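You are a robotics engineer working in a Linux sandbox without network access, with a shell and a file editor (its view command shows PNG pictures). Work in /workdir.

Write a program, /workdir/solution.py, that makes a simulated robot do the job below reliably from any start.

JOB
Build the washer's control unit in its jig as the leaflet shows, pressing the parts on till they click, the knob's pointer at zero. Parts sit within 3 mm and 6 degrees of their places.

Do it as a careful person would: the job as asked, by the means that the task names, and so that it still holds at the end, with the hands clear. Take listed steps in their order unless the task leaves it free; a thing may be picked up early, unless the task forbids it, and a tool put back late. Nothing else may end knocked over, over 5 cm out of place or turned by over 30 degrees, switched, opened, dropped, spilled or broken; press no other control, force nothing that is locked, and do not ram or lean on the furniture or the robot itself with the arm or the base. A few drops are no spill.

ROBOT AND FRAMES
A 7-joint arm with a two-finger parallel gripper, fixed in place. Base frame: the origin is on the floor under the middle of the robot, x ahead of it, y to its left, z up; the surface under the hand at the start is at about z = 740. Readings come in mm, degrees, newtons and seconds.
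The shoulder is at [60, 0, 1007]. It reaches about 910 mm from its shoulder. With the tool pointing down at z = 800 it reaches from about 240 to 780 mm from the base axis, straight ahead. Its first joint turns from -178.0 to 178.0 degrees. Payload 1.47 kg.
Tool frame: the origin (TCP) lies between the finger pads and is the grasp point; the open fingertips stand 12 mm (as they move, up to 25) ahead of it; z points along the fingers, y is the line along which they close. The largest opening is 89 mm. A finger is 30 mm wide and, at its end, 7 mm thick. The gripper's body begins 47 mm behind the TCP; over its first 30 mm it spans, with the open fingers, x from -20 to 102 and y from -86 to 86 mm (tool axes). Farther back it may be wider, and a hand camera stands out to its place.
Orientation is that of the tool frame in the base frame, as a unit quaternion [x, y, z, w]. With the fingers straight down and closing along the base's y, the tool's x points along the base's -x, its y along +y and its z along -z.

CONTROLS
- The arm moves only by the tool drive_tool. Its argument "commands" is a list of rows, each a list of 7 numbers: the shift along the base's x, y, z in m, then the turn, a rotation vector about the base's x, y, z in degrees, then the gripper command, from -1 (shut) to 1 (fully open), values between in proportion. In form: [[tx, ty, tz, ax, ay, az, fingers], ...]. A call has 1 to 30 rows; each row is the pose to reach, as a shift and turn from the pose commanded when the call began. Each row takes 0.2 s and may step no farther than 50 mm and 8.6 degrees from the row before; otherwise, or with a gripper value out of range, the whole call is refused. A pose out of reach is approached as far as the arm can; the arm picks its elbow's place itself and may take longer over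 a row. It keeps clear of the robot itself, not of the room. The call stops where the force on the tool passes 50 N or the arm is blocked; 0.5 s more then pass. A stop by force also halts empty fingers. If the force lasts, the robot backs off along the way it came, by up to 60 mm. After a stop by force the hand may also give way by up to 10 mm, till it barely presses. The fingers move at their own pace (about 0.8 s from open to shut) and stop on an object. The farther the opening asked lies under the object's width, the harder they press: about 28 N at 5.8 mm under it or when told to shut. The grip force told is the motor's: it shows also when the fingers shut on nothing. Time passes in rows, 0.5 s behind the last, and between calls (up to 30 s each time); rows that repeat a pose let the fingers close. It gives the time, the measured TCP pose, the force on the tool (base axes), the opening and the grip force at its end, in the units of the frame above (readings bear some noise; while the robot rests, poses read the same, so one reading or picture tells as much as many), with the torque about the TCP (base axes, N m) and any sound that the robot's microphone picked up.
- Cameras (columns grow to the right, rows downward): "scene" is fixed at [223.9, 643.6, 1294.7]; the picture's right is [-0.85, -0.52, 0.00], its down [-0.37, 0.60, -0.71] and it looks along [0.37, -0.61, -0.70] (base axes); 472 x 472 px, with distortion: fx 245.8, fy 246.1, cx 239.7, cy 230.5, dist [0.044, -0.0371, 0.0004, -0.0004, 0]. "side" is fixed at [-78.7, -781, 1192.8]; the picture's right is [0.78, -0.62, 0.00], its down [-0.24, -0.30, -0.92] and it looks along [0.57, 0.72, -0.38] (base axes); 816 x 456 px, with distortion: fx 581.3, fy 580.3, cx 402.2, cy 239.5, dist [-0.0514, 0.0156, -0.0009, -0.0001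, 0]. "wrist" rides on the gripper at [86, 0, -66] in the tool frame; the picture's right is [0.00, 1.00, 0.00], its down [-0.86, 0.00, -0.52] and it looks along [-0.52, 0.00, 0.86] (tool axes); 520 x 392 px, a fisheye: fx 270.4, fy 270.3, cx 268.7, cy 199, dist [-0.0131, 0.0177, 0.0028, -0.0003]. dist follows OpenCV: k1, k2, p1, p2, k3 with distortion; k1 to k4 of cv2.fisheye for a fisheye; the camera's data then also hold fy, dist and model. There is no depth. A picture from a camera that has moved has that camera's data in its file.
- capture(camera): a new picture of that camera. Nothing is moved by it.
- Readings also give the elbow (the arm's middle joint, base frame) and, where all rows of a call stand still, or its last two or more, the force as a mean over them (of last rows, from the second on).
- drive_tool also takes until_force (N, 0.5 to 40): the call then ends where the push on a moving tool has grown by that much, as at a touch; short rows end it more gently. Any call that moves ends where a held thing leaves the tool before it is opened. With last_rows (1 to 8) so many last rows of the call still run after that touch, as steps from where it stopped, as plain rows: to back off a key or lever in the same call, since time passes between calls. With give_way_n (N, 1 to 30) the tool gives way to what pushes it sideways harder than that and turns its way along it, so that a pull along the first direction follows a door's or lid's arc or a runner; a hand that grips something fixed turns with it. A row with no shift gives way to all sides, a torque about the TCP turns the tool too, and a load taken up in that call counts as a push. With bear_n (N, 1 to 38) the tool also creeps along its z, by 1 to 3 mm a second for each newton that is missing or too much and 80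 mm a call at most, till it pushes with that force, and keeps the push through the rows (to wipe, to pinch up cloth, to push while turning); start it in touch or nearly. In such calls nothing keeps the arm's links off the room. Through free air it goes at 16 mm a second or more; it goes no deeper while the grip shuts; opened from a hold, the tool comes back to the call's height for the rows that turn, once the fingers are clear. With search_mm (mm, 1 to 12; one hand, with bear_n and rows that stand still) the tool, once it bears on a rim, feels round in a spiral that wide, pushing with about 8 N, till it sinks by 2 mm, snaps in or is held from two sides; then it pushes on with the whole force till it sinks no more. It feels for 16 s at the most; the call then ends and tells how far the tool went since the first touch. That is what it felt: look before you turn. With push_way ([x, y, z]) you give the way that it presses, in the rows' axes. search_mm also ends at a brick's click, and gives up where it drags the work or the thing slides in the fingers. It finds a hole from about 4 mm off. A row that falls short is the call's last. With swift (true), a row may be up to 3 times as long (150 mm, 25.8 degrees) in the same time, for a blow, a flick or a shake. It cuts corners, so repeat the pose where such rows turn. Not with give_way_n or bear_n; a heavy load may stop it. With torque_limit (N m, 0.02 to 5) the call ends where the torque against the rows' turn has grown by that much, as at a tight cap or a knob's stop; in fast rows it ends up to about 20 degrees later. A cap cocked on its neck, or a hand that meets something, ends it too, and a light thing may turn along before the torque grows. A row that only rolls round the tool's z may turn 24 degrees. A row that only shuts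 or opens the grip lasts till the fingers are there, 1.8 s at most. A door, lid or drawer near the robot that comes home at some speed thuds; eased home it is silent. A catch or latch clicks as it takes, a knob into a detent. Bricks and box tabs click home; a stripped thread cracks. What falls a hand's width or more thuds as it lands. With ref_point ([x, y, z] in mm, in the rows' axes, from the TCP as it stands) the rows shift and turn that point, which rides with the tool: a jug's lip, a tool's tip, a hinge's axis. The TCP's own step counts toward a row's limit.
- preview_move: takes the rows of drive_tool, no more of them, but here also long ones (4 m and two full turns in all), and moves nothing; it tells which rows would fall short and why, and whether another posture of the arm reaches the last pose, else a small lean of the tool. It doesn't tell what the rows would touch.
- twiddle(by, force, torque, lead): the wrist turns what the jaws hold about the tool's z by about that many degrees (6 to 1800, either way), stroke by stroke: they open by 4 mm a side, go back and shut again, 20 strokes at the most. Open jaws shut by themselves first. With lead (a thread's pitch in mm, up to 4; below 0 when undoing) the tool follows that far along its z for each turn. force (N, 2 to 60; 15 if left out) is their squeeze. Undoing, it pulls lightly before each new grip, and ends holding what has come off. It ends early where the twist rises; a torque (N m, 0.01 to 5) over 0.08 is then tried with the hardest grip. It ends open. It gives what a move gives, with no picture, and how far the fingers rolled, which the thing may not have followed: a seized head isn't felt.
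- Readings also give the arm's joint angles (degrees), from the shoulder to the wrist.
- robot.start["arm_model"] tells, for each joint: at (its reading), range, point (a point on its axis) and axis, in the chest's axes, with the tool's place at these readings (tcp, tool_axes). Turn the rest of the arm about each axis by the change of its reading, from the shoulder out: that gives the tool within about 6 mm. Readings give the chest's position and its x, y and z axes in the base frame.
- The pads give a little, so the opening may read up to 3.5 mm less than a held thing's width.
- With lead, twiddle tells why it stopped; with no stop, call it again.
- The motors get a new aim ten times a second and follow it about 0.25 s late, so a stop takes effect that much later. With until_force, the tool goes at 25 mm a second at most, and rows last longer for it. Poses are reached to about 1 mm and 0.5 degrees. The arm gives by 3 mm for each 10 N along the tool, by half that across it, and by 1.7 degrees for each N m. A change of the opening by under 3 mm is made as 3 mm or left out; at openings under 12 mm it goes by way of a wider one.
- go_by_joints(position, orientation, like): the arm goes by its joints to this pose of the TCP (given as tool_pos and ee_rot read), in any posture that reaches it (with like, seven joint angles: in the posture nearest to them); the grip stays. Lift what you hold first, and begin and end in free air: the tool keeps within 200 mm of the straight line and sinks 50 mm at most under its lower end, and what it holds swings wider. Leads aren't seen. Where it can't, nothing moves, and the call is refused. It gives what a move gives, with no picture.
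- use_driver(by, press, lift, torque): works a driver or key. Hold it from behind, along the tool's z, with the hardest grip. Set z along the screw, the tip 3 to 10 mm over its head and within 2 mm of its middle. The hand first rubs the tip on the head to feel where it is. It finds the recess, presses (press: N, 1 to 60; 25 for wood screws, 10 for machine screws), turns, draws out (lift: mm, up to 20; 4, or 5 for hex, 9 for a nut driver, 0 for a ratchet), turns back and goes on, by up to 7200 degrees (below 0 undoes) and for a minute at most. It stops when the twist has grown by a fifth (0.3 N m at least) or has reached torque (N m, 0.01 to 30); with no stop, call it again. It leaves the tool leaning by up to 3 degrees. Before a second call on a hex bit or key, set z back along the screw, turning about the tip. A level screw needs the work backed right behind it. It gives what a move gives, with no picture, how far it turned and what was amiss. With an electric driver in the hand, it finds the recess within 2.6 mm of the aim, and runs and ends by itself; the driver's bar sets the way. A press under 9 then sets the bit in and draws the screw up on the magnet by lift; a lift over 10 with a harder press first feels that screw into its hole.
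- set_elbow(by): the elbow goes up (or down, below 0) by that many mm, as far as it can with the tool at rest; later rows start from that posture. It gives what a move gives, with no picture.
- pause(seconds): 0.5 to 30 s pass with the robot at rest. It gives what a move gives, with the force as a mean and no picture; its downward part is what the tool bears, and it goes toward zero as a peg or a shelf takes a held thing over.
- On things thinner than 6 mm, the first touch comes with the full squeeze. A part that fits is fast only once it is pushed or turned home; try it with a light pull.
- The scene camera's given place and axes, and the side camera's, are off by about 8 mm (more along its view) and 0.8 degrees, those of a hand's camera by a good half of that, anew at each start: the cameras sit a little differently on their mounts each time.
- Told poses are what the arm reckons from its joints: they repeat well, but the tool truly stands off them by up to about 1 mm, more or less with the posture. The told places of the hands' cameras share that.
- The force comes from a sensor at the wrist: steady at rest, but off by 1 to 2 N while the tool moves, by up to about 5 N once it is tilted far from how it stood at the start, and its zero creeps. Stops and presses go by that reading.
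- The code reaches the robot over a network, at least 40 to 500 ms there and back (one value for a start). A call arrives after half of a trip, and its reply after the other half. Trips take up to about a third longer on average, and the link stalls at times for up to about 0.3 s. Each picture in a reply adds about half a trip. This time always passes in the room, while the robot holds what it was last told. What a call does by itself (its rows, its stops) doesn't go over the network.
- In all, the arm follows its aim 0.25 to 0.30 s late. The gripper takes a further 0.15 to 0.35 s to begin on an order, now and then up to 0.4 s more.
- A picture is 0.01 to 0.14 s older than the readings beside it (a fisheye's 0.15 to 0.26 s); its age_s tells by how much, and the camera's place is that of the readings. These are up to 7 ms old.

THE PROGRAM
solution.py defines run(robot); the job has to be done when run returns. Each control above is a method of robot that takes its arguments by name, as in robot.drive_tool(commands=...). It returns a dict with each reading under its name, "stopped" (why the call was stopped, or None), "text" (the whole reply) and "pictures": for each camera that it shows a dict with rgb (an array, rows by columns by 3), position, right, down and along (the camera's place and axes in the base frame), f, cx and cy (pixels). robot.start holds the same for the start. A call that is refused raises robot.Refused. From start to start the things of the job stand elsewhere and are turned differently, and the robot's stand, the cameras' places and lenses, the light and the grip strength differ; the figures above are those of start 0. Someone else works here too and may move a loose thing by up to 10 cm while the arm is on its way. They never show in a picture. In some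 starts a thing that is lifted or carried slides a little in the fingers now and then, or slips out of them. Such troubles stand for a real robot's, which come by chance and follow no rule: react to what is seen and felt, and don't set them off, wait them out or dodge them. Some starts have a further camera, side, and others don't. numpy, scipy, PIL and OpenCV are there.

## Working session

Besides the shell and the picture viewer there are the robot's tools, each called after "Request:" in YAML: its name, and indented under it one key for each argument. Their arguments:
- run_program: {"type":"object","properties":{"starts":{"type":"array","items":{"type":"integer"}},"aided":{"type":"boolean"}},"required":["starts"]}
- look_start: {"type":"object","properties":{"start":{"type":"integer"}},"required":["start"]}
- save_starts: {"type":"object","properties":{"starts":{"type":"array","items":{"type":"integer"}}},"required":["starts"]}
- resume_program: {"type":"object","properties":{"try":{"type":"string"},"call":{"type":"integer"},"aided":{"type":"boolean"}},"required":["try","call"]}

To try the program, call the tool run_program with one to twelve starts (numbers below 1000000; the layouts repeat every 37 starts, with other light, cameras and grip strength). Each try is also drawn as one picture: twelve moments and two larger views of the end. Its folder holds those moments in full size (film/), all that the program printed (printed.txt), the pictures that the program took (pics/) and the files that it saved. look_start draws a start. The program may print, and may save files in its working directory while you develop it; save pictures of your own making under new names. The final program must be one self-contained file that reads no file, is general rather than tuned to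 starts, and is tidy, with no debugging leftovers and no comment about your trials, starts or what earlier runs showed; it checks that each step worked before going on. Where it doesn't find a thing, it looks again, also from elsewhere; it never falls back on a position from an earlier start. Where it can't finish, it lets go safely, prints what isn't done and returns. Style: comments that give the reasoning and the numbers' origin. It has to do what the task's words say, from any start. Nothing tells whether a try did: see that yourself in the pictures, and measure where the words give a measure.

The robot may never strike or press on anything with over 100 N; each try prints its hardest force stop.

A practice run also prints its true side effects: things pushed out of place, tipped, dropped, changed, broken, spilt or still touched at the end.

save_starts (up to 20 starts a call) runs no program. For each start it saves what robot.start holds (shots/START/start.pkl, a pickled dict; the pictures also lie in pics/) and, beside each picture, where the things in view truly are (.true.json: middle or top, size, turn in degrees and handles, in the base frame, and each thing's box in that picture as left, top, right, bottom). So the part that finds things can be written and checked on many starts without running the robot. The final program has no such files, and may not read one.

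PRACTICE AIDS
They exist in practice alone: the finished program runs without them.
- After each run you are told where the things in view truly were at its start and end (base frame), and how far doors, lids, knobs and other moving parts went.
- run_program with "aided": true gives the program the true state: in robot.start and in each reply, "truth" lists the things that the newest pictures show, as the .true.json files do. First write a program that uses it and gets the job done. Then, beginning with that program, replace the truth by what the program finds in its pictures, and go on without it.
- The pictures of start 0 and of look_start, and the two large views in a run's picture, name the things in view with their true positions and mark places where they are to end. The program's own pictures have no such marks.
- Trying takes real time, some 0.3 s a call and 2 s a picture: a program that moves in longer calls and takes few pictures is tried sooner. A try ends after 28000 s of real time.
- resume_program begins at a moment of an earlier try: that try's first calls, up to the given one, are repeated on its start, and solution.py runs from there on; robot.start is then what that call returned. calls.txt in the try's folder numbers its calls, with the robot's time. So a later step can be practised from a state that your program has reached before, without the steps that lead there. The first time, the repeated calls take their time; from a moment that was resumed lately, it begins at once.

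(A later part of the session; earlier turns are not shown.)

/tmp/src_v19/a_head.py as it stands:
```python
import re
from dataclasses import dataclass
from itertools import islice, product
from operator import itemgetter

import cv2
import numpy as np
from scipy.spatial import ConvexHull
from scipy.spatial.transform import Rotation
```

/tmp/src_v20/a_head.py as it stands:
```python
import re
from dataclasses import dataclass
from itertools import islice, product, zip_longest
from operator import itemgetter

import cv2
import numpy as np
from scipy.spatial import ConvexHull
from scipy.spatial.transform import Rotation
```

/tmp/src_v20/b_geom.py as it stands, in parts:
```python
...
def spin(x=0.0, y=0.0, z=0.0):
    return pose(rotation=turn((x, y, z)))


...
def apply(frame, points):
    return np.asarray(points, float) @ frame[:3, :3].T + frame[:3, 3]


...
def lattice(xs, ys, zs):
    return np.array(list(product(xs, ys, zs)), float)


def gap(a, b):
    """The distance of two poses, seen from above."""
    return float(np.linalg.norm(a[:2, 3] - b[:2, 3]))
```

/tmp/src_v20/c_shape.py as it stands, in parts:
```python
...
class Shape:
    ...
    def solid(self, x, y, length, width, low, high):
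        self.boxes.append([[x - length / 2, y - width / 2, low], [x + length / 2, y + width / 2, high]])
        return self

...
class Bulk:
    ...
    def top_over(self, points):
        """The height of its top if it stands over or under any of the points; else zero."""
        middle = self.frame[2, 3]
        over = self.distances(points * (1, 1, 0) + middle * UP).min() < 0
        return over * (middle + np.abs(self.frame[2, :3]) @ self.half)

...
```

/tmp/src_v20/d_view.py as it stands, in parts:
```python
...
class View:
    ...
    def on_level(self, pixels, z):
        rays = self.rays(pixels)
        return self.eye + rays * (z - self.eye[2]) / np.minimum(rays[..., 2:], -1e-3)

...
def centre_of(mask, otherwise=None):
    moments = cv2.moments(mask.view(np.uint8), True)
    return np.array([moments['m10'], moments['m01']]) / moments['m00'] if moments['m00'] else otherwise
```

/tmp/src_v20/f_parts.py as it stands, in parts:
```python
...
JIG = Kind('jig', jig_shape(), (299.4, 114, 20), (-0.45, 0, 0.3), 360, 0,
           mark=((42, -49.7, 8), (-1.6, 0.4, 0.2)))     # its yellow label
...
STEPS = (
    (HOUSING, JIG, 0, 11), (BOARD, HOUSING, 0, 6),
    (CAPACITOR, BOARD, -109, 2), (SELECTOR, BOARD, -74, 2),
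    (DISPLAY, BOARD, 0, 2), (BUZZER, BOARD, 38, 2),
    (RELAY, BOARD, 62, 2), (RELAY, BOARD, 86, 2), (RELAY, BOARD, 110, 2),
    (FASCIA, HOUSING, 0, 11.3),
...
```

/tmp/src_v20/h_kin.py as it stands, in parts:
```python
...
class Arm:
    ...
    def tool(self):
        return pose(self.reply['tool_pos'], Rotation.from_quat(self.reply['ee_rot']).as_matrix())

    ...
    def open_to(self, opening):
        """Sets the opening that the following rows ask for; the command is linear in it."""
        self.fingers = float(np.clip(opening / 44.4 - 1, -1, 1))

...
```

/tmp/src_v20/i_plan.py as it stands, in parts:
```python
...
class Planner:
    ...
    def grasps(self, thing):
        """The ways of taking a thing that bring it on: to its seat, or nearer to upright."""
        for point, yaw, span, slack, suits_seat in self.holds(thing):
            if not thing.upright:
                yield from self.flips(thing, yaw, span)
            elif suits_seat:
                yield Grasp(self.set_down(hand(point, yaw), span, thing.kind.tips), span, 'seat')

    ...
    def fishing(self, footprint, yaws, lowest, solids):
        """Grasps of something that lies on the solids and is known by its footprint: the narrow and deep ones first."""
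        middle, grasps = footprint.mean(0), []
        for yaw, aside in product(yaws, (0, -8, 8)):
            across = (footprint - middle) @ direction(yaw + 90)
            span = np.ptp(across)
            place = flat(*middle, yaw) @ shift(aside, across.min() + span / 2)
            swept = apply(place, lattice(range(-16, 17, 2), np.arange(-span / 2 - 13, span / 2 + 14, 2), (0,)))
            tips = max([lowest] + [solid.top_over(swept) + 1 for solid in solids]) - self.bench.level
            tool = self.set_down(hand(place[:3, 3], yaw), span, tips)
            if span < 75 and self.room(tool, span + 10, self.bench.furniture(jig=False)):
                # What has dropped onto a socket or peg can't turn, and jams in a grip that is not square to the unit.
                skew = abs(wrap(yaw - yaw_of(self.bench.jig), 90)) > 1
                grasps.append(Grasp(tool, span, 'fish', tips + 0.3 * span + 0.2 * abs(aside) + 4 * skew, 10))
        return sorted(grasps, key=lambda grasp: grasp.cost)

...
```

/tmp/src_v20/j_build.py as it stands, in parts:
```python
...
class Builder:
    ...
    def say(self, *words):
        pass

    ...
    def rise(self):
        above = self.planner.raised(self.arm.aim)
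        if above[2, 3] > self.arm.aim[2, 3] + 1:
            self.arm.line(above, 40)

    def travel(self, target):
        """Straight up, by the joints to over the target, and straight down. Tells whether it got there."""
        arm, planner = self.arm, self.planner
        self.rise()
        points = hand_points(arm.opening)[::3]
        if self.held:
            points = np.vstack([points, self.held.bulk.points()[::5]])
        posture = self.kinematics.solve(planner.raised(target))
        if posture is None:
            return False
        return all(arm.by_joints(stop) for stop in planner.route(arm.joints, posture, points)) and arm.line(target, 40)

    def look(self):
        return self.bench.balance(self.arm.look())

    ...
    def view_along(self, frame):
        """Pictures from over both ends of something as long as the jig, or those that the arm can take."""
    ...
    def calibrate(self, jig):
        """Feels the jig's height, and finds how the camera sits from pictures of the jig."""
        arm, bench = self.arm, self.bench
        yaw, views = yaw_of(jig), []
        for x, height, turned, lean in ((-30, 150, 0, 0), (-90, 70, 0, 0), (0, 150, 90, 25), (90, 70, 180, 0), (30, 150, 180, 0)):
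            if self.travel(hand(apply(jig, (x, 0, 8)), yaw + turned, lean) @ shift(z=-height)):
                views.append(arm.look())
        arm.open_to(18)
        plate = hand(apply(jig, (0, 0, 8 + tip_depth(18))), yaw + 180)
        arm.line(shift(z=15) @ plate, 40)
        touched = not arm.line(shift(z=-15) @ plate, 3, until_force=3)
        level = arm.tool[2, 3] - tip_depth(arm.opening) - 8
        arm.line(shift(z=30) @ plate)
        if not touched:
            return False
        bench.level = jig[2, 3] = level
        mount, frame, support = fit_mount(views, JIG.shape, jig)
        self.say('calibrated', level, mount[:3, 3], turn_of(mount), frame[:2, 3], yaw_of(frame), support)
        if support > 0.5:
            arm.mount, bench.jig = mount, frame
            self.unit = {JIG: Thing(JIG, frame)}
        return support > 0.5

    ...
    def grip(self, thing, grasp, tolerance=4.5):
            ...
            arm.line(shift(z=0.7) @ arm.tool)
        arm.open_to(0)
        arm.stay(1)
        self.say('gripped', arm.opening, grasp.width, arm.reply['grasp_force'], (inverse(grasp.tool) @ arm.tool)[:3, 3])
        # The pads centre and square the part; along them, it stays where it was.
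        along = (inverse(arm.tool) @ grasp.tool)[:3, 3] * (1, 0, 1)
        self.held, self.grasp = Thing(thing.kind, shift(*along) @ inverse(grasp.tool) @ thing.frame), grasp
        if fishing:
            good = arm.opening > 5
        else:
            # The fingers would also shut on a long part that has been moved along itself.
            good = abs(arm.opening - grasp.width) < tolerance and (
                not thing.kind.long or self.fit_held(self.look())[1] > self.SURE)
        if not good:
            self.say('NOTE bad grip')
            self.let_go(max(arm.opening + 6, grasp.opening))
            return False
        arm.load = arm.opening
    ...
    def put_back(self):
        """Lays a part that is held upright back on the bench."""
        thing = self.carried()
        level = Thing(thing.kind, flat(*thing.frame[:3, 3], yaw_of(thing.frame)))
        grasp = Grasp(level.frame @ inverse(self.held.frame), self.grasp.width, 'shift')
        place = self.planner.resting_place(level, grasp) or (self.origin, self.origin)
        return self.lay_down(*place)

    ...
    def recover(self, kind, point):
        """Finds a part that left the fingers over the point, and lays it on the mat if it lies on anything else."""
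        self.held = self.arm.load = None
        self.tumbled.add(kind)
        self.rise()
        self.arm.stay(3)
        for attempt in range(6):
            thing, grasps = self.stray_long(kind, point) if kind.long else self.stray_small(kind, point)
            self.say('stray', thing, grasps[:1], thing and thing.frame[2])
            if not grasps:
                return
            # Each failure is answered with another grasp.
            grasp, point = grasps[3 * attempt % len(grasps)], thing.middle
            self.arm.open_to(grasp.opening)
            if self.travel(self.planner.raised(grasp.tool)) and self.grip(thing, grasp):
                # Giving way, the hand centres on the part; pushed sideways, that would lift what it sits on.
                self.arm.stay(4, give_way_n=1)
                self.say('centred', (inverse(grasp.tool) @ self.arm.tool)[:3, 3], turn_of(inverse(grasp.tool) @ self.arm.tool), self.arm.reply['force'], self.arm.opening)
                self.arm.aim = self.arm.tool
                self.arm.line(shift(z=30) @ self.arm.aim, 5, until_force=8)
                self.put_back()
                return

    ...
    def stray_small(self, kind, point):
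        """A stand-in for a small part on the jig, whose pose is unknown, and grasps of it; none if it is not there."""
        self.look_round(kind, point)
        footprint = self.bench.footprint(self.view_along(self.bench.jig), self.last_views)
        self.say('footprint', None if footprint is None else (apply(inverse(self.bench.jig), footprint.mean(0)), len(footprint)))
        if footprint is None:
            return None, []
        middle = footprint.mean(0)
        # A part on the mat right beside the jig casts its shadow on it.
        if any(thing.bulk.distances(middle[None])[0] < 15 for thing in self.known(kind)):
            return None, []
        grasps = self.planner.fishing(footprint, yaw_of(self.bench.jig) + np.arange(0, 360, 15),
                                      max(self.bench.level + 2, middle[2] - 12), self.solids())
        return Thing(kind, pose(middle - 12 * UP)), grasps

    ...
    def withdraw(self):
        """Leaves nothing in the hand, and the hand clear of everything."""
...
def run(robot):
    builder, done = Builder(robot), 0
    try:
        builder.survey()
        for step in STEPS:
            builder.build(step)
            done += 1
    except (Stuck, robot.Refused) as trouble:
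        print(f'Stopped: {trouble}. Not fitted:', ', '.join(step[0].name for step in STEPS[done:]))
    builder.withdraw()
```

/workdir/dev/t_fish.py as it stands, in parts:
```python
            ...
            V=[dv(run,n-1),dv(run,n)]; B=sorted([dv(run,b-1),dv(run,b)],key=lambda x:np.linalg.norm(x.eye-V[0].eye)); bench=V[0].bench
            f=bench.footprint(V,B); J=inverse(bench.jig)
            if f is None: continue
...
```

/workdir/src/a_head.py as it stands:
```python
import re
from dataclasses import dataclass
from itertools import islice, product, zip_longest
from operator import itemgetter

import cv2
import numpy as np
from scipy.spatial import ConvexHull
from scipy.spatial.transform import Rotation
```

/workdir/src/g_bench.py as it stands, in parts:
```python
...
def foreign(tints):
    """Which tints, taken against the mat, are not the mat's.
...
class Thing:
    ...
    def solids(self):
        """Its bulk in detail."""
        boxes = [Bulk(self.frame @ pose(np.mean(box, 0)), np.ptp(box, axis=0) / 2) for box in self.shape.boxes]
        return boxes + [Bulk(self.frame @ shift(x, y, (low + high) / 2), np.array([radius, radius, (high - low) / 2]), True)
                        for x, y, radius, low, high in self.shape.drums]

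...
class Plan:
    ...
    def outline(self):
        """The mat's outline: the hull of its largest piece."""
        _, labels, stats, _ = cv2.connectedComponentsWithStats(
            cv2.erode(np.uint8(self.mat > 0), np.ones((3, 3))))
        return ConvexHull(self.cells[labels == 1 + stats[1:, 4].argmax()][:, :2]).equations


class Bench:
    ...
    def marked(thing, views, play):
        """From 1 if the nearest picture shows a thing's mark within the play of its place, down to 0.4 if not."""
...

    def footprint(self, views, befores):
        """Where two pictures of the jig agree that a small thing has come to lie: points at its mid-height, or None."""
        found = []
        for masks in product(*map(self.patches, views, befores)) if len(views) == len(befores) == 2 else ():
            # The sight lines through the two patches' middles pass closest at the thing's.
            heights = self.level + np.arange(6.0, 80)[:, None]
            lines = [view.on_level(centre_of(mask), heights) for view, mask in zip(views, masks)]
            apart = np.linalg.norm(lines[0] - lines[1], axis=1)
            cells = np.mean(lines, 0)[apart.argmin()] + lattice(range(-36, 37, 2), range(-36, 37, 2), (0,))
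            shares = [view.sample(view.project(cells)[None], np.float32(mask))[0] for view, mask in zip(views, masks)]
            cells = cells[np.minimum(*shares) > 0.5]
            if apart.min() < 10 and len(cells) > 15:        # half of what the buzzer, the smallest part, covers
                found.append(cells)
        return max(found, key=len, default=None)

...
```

```bash
cd /workdir; python3 - <<'E'
def sub(p,a,b):
    s=open(p).read(); assert s.count(a)==1,(p,a,s.count(a)); open(p,'w').write(s.replace(a,b))
P='/workdir/src/i_plan.py'; J='/workdir/src/j_build.py'; G='/workdir/src/g_bench.py'
sub(P,'''            swept = apply(place, lattice(range(-16, 17, 2), np.arange(-span / 2 - 13, span / 2 + 14, 2), (0,)))
''','''            # The fingers come 5 mm wide of it, are 7 mm thick, and close in by up to 10 mm on a blurred outline.
            closing = np.arange(max(0, span / 2 - 10), span / 2 + 14, 2)
            swept = apply(place, lattice(range(-16, 17, 2), np.r_[closing, -closing], (0,)))
''')
sub(P,"tips + 0.3 * span + 0.2 * abs(aside)","tips + 0.2 * span + 0.2 * abs(aside)")
sub(G,'''    def footprint(self, views, befores):
        """Where two pictures of the jig agree that a small thing has come to lie: points at its mid-height, or None."""
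        found = []
        for masks in product(*map(self.patches, views, befores)) if len(views) == len(befores) == 2 else ():
            # The sight lines through the two patches' middles pass closest at the thing's.
            heights = self.level + np.arange(6.0, 80)[:, None]
            lines = [view.on_level(centre_of(mask), heights) for view, mask in zip(views, masks)]
            apart = np.linalg.norm(lines[0] - lines[1], axis=1)
            cells = np.mean(lines, 0)[apart.argmin()] + lattice(range(-36, 37, 2), range(-36, 37, 2), (0,))
''','''    def footprint(self, views, befores, solids):
        """Where two pictures of the jig agree that a small thing has come to lie: points at its mid-height, or None."""
        found = []
        for masks in product(*map(self.patches, views, befores)) if len(views) == len(befores) == 2 else ():
            # The sight lines through the two patches' middles pass closest at the thing's.
            heights = self.level + np.arange(6.0, 80)[:, None]
            lines = [view.on_level(centre_of(mask), heights) for view, mask in zip(views, masks)]
            apart, middles = np.linalg.norm(lines[0] - lines[1], axis=1), np.mean(lines, 0)
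            # Its shadow draws that point down, but it is at least 4 mm over any plate beneath.
            floor = max(solid.top_over(middles[[apart.argmin()]]) for solid in solids if solid.half[:2].min() > 20)
            middle = middles[max(apart.argmin(), np.searchsorted(heights[:, 0], floor + 4))]
            cells = middle + lattice(range(-36, 37, 2), range(-36, 37, 2), (0,))
''')
sub(J,"self.bench.footprint(self.view_along(self.bench.jig), self.last_views)","self.bench.footprint(self.view_along(self.bench.jig), self.last_views, self.solids())")
sub(J,"good = arm.opening > 5\n","good = arm.opening > min(thing.kind.size) - 2\n")
sub(J,'''        for attempt in range(6):
            thing, grasps''','''        tried = []
        for _ in range(6):
            thing, grasps''')
sub(J,'''            # Each failure is answered with another grasp.
            grasp, point = grasps[3 * attempt % len(grasps)], thing.middle
''','''            # After a failure, the fingers rather close along another line, or take hold elsewhere.
            grasp = min(grasps, key=lambda grasp: grasp.cost + sum(
                4 * (abs(grasp.tool[:3, 1] @ tool[:3, 1]) > 0.85) * (1 + (gap(grasp.tool, tool) < 4)) for tool in tried))
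            point = thing.middle
            tried.append(grasp.tool)
''')
sub(J,'''                views.append(arm.look())
        arm.open_to(18)''','''                views.append(self.look())
        arm.open_to(18)''')
sub(J,'''        if support > 0.5:
            arm.mount, bench.jig = mount, frame
            self.unit = {JIG: Thing(JIG, frame)}
        return support > 0.5''','''        if support < 0.6:       # the jig's plain, sharp edges give 0.7 or more
            return False
        # Only now is its label sure to be seen where it is looked for.
        thing = max((Thing(JIG, frame @ spin(z=turned)) for turned in (0, 180)), key=lambda end: bench.marked(end, views, 2))
        arm.mount, bench.jig, self.unit = mount, thing.frame, {JIG: thing}
        return True''')
E
sed -i 's/f=bench.footprint(V,B); J/B_=Builder.__new__(Builder); B_.bench=bench; B_.unit={t.kind:t for t in V[0].unit}; f=bench.footprint(V,B,B_.solids()); J/' dev/t_fish.py dev/t_small.py
python3 dev/t_fish.py '02[01]_start*' "B_.planner.fishing(f,yaw_of(bench.jig)+np.arange(0,360,15),max(bench.level+2,f[0,2]-12),B_.solids())" | sed 's/array//g; s/  */ /g' | cut -c1-120
```

```text
020_start14 55 selector switch [-72. 4. 29.] true (([-72., -1., 38.]), 0) 22.00
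 [-72. 4.]y0 w32 z28 c35| [-80. 4.]y0 w32 z28 c36| [-72. 4.]y165 w38 z28 c40| [-80. 1.]y15 w32 z28 c40|
020_start14 68 display module [70. -3. 23.] true (([ 66., -12., 30.]), 17) 22.00
 [70. -1.]y0 w44 z28 c37| [70. -3.]y90 w68 z24 c38| [78. -1.]y0 w44 z28 c39| [62. -1.]y-180 w44 z28 c39|
020_start14 134 relay [109. 3. 29.] true (([111., -0., 29.]), 0) 21.70
 [117. 2.]y0 w32 z28 c36| [117. 0.]y165 w31 z28 c40| [117. 5.]y15 w36 z28 c41| [116. 7.]y30 w39 z28 c42|
020_start16 47 selector switch [-74. 4. 28.] true (([-75., 1., 38.]), 0) 21.80
 [-74. 4.]y0 w32 z28 c35| [-82. 4.]y0 w32 z28 c36| [-74. 5.]y165 w38 z28 c40| [-81. 1.]y15 w32 z28 c40|
020_start16 75 buzzer [133. -53. 12.] true (([133., -55., 16.]), 0) 12.90
 [134. -61.]y90 w16 z9 c14| [136. -61.]y-75 w18 z9 c18| [133. -53.]y-180 w16 z21 c24| [125. -53.]y0 w16 z21 c26|
020_start16 113 dial ring [-63. -1. 46.] true (([-68., -4., 49.]), 7) 44.10
 [-63. 1.]y0 w52 z43 c53| [-63. -1.]y90 w54 z43 c54| [-71. 1.]y0 w52 z43 c55| [-55. 1.]y-180 w52 z43 c55|
020_start20 57 selector switch [-89. 10. 23.] true (([-99., 10., 30.]), 90) 22.50
 [-81. 9.]y0 w28 z28 c36| [-90. 12.]y30 w42 z28 c41| [-81. 13.]y15 w34 z28 c41| [-81. 9.]y165 w36 z28 c41|
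020_start20 98 relay [91. 3. 34.] true (([86., -2., 29.]), 0) 19.20
 [91. 3.]y0 w31 z28 c35| [99. 3.]y0 w31 z28 c36| [91. 4.]y15 w34 z28 c39| [91. 2.]y165 w35 z28 c39|
020_start20 102 relay [-39. 1. 34.] true (([63., 1., 28.]), 0) 0.00 
 [-39. 0.]y0 w11 z38 c40| [-47. 0.]y0 w11 z38 c42| [-31. 0.]y-180 w11 z38 c42| [-39. 1.]y90 w23 z38 c43|
020_start20 139 relay [110. -8. 31.] true (([110., -9., 30.]), 18) 20.40
 [118. -7.]y0 w33 z28 c37| [110. -8.]y165 w35 z28 c39| [117. -10.]y165 w35 z28 c41| [117. -5.]y15 w35 z28 c41|
020_start20 175 dial ring [-70. 7. 46.] true (([-74., 5., 49.]), 6) 0.00 
 [-70. 7.]y0 w42 z43 c51| [-78. 7.]y0 w42 z43 c53| [-62. 7.]y-180 w42 z43 c53| [-70. 7.]y90 w61 z43 c55|
020_start20 179 dial ring [-69. 5. 46.] true (([-74., 4., 49.]), 6) 0.00 
 [-69. 5.]y0 w45 z43 c52| [-77. 5.]y0 w45 z43 c54| [-61. 5.]y-180 w45 z43 c54| [-70. 5.]y90 w62 z43 c55|
020_start23 78 display module [91. 14. 23.] true (([91., 16., 32.]), 32) 25.60
 [91. 14.]y-0 w32 z28 c35| [83. 14.]y-0 w32 z28 c36| [99. 14.]y-180 w32 z28 c36| [91. 15.]y15 w39 z28 c40|
020_start23 122 relay [109. 5. 30.] true (([110., 0., 29.]), 0) 21.60
 [117. 5.]y-0 w32 z28 c36| [116. 3.]y165 w30 z28 c40| [116. 7.]y15 w36 z28 c41| [115. 10.]y30 w40 z28 c42|
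020_start24 54 selector switch [-72. 5. 30.] true (([-74., -1., 38.]), 0) 22.00
 [-72. 4.]y0 w33 z28 c35| [-80. 4.]y0 w33 z28 c37| [-72. 5.]y165 w40 z28 c40| [-78. 0.]y30 w35 z28 c41|
020_start24 98 relay [110. 3. 29.] true (([110., -1., 29.]), 0) 21.60
 [118. 2.]y0 w33 z28 c37| [117. -0.]y165 w30 z28 c40| [117. 5.]y15 w37 z28 c41| [116. 7.]y30 w40 z28 c42|
020_start25 82 relay [65. 5. 25.] true (([61., 1., 29.]), 0) 18.90
 [65. 4.]y0 w34 z28 c35| [73. 4.]y0 w34 z28 c37| [65. 5.]y30 w35 z28 c39| [65. 4.]y15 w36 z28 c40|
020_start25 110 relay [110. 5. 30.] true (([109., 1., 29.]), 0) 18.90
 [110. 5.]y0 w31 z28 c35| [118. 5.]y0 w31 z28 c36| [116. 10.]y45 w30 z28 c40| [117. 8.]y30 w32 z28 c40|
020_start25 138 dial ring [ 34. -75. 9.] true (([ 32., -77., 9.]), 169) 44.00
 [ 34. -75.]y90 w42 z2 c10| [ 34. -83.]y105 w44 z2 c16| [ 32. -82.]y75 w45 z2 c17| [ 34. -67.]y90 w42 z9 c19|
020_start26 64 selector switch [-69. 12. 25.] true (([-74., 14., 39.]), 16) 23.60
 [-69. 11.]y0 w27 z28 c34| [-77. 11.]y0 w27 z28 c35| [-69. 11.]y-15 w32 z28 c39| [-77. 11.]y15 w29 z28 c40|
021_start1 50 display module [87. 6. 23.] true (([82., 6., 31.]), 15) 23.50
 [87. 3.]y0 w46 z28 c38| [79. 3.]y0 w46 z28 c39| [95. 3.]y-180 w46 z28 c39| [87. 6.]y165 w46 z28 c42|
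021_start2 83 relay [109. 4. 28.] true (([109., -2., 29.]), 0) 19.10
 [117. 3.]y0 w34 z28 c37| [116. 2.]y165 w34 z28 c41| [117. 6.]y15 w38 z28 c42| [114. 10.]y45 w40 z28 c42|
021_start2 146 grey cap [ 57. -20. 46.] true (([120., -85., 6.]), 0) 11.50
 [ 57. -19.]y0 w23 z43 c48| [ 58. -20.]y90 w27 z43 c48| [ 65. -19.]y0 w23 z43 c49| [ 49. -19.]y-180 w23 z43 c49|
021_start2 150 grey cap [ 53. -14. 46.] true (([120., -85., 6.]), 0) 13.60
 [ 53. -13.]y0 w24 z43 c48| [ 54. -14.]y90 w27 z43 c48| [ 61. -13.]y0 w24 z43 c49| [ 45. -13.]y-180 w24 z43 c49|
021_start2 172 grey cap [67. 5. 46.] true (([68., -1., 50.]), 0) 13.60
 [75. 5.]y0 w28 z43 c50| [74. -0.]y150 w22 z43 c53| [67. 6.]y15 w31 z43 c53| [75. 2.]y165 w25 z43 c54|
021_start22 38 selector switch [-73. 5. 28.] true (([-75., 2., 38.]), 0) 22.10
 [-73. 5.]y0 w32 z28 c35| [-81. 5.]y0 w32 z28 c36| [-73. 5.]y165 w38 z28 c40| [-80. 2.]y15 w32 z28 c40|
021_start22 55 buzzer [ 67. -10. 23.] true (([ 64., -10., 28.]), 117) 13.10
 [67. -2.]y90 w22 z24 c30| [ 67. -10.]y90 w22 z28 c33| [ 67. -10.]y0 w22 z28 c33| [ 67. -18.]y90 w22 z28 c34|
021_start22 86 relay [108. 5. 28.] true (([109., 2., 29.]), 0) 19.20
 [116. 5.]y0 w32 z28 c36| [116. 3.]y165 w31 z28 c40| [116. 6.]y15 w36 z28 c41| [116. 8.]y30 w39 z28 c42|
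021_start22 156 programme knob [-13. -47. 12.] true (([-15., -46., 20.]), 0) 26.20
 [-12. -47.]y90 w42 z9 c17| [-12. -55.]y90 w42 z9 c19| [-10. -55.]y105 w42 z9 c23| [-15. -55.]y-105 w44 z9 c23|
021_start22 177 grey cap [70. 3. 47.] true (([67., 1., 50.]), 0) 14.10
 [70. 3.]y0 w20 z43 c47| [78. 3.]y0 w20 z43 c49| [70. 4.]y15 w20 z43 c51| [76. 9.]y45 w20 z43 c53|
021_start23 91 relay [109. 5. 28.] true (([110., 1., 29.]), 0) 18.80
 [117. 5.]y0 w32 z28 c36| [116. 2.]y165 w32 z28 c40| [116. 8.]y15 w36 z28 c41| [115. 10.]y30 w39 z28 c42|
021_start23 131 dial ring [-69. 2. 46.] true (([-73., 0., 48.]), 0) 0.00 
 [-69. 1.]y0 w50 z43 c53| [-70. 2.]y90 w58 z43 c55| [-77. 1.]y0 w50 z43 c55| [-61. 1.]y-180 w50 z43 c55|
021_start23 135 dial ring [-69. 2. 46.] true (([-73., 1., 48.]), 0) 0.00 
 [-69. 2.]y0 w48 z43 c53| [-77. 2.]y0 w48 z43 c54| [-61. 2.]y-180 w48 z43 c54| [-70. 2.]y90 w58 z43 c55|
021_start23 176 grey cap [69. 3. 46.] true (([68., 0., 50.]), 0) 13.60
 [77. 2.]y0 w22 z43 c49| [69. 4.]y15 w24 z43 c52| [75. -2.]y150 w22 z43 c53| [76. -0.]y165 w22 z43 c53|
021_start25 85 relay [111. 5. 29.] true (([109., 0., 29.]), 0) 19.20
 [111. 5.]y0 w31 z28 c35| [119. 5.]y0 w31 z28 c36| [117. 10.]y45 w32 z28 c40| [119. 6.]y15 w32 z28 c40|
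021_start25 105 dial ring [-70. 3. 46.] true (([-75., 1., 48.]), 0) 0.00 
 [-70. 2.]y0 w52 z43 c53| [-70. 3.]y90 w59 z43 c55| [-78. 2.]y0 w52 z43 c55| [-62. 2.]y-180 w52 z43 c55|
021_start25 109 dial ring [-70. 2. 46.] true (([-75., -0., 48.]), 0) 0.00 
 [-70. 1.]y0 w51 z43 c53| [-78. 1.]y0 w51 z43 c55| [-62. 1.]y-180 w51 z43 c55| [-70. 2.]y90 w59 z43 c55|
021_start26 45 buzzer [55. 13. 23.] true (([54., 10., 26.]), 90) 0.00 
 [56. 5.]y90 w28 z24 c31| [55. 13.]y0 w20 z28 c32| [47. 13.]y0 w20 z28 c34| [63. 13.]y-180 w20 z28 c34|
021_start26 49 buzzer [54. 14. 23.] true (([53., 13., 25.]), 90) 0.00 
 [54. 14.]y0 w18 z28 c32| [55. 6.]y90 w34 z24 c32| [46. 14.]y0 w18 z28 c34| [62. 14.]y-180 w18 z28 c34|
021_start4 42 display module [43. -4. 23.] true (([ 41., -13., 30.]), 15) 22.80
 [45. -4.]y90 w71 z24 c38| [43. -3.]y-180 w50 z28 c38| [35. -3.]y0 w50 z28 c40| [51. -3.]y-180 w50 z28 c40|
021_start4 74 relay [109. 6. 29.] true (([111., 1., 29.]), 0) 18.90
 [117. 5.]y0 w33 z28 c37| [117. 3.]y165 w32 z28 c40| [117. 7.]y15 w37 z28 c41| [116. 10.]y30 w41 z28 c42|
021_start4 115 grey cap [67. 6. 46.] true (([68., 1., 50.]), 0) 13.60
 [75. 6.]y0 w28 z43 c50| [67. 7.]y15 w31 z43 c53| [73. 0.]y150 w23 z43 c53| [75. 3.]y-15 w26 z43 c54|
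```

```bash
cd /workdir; python3 - <<'E'
def sub(p,a,b):
    s=open(p).read(); assert s.count(a)==1,(p,a,s.count(a)); open(p,'w').write(s.replace(a,b))
J='/workdir/src/j_build.py'
sub(J,'''        try:
            if self.held:
                self.put_back()
        except Dropped:
            self.held = None
        self.rise()
''','''        if self.held:
            with suppress(Dropped):
                self.put_back()
        self.rise()
''')
sub(J,'''    except (Stuck, robot.Refused) as trouble:
        print(f'Stopped: {trouble}. Not fitted:', ', '.join(step[0].name for step in STEPS[done:]))
    builder.withdraw()''','''    except Exception as trouble:        # whatever it was, the hand still has to be cleared
        builder.say('NOTE', __import__('traceback').format_exc())
        print(f'Stopped: {trouble}. Not fitted:', ', '.join(step[0].name for step in STEPS[done:]))
    with suppress(robot.Refused):
        builder.withdraw()''')
sub('/workdir/src/a_head.py','import re\n','import re\nfrom contextlib import suppress\n')
E
dev/mk.sh dev/debug.py; cd dev; timeout 300 python3 t_stock.py '021_start2*' '019_start1[579]'
```

```text
019_start15 18 True [0.46 0.58 0.59] [] 6.4s 4.9s
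019_start17 18 True [0.33 0.39 0.46] [] 6.6s 5.3s
019_start19 18 True [0.54 0.56 0.6 ] [] 6.4s 5.1s
021_start2 18 True [0.51 0.53 0.55] [('programme knob', -1, (0.64), 'programme knob', 355)] 6.2s 4.9s
021_start22 18 True [0.54 0.57 0.57] [] 6.2s 5.7s
021_start23 18 True [0.56 0.57 0.58] [] 6.8s 4.8s
021_start24 18 True [0.42 0.52 0.53] [('programme knob', 0, (0.42), 'programme knob', 500)] 6.4s 6.0s
021_start25 18 True [0.56 0.57 0.6 ] [] 6.4s 6.4s
021_start26 18 True [0.56 0.59 0.64] [] 6.7s 6.0s
```

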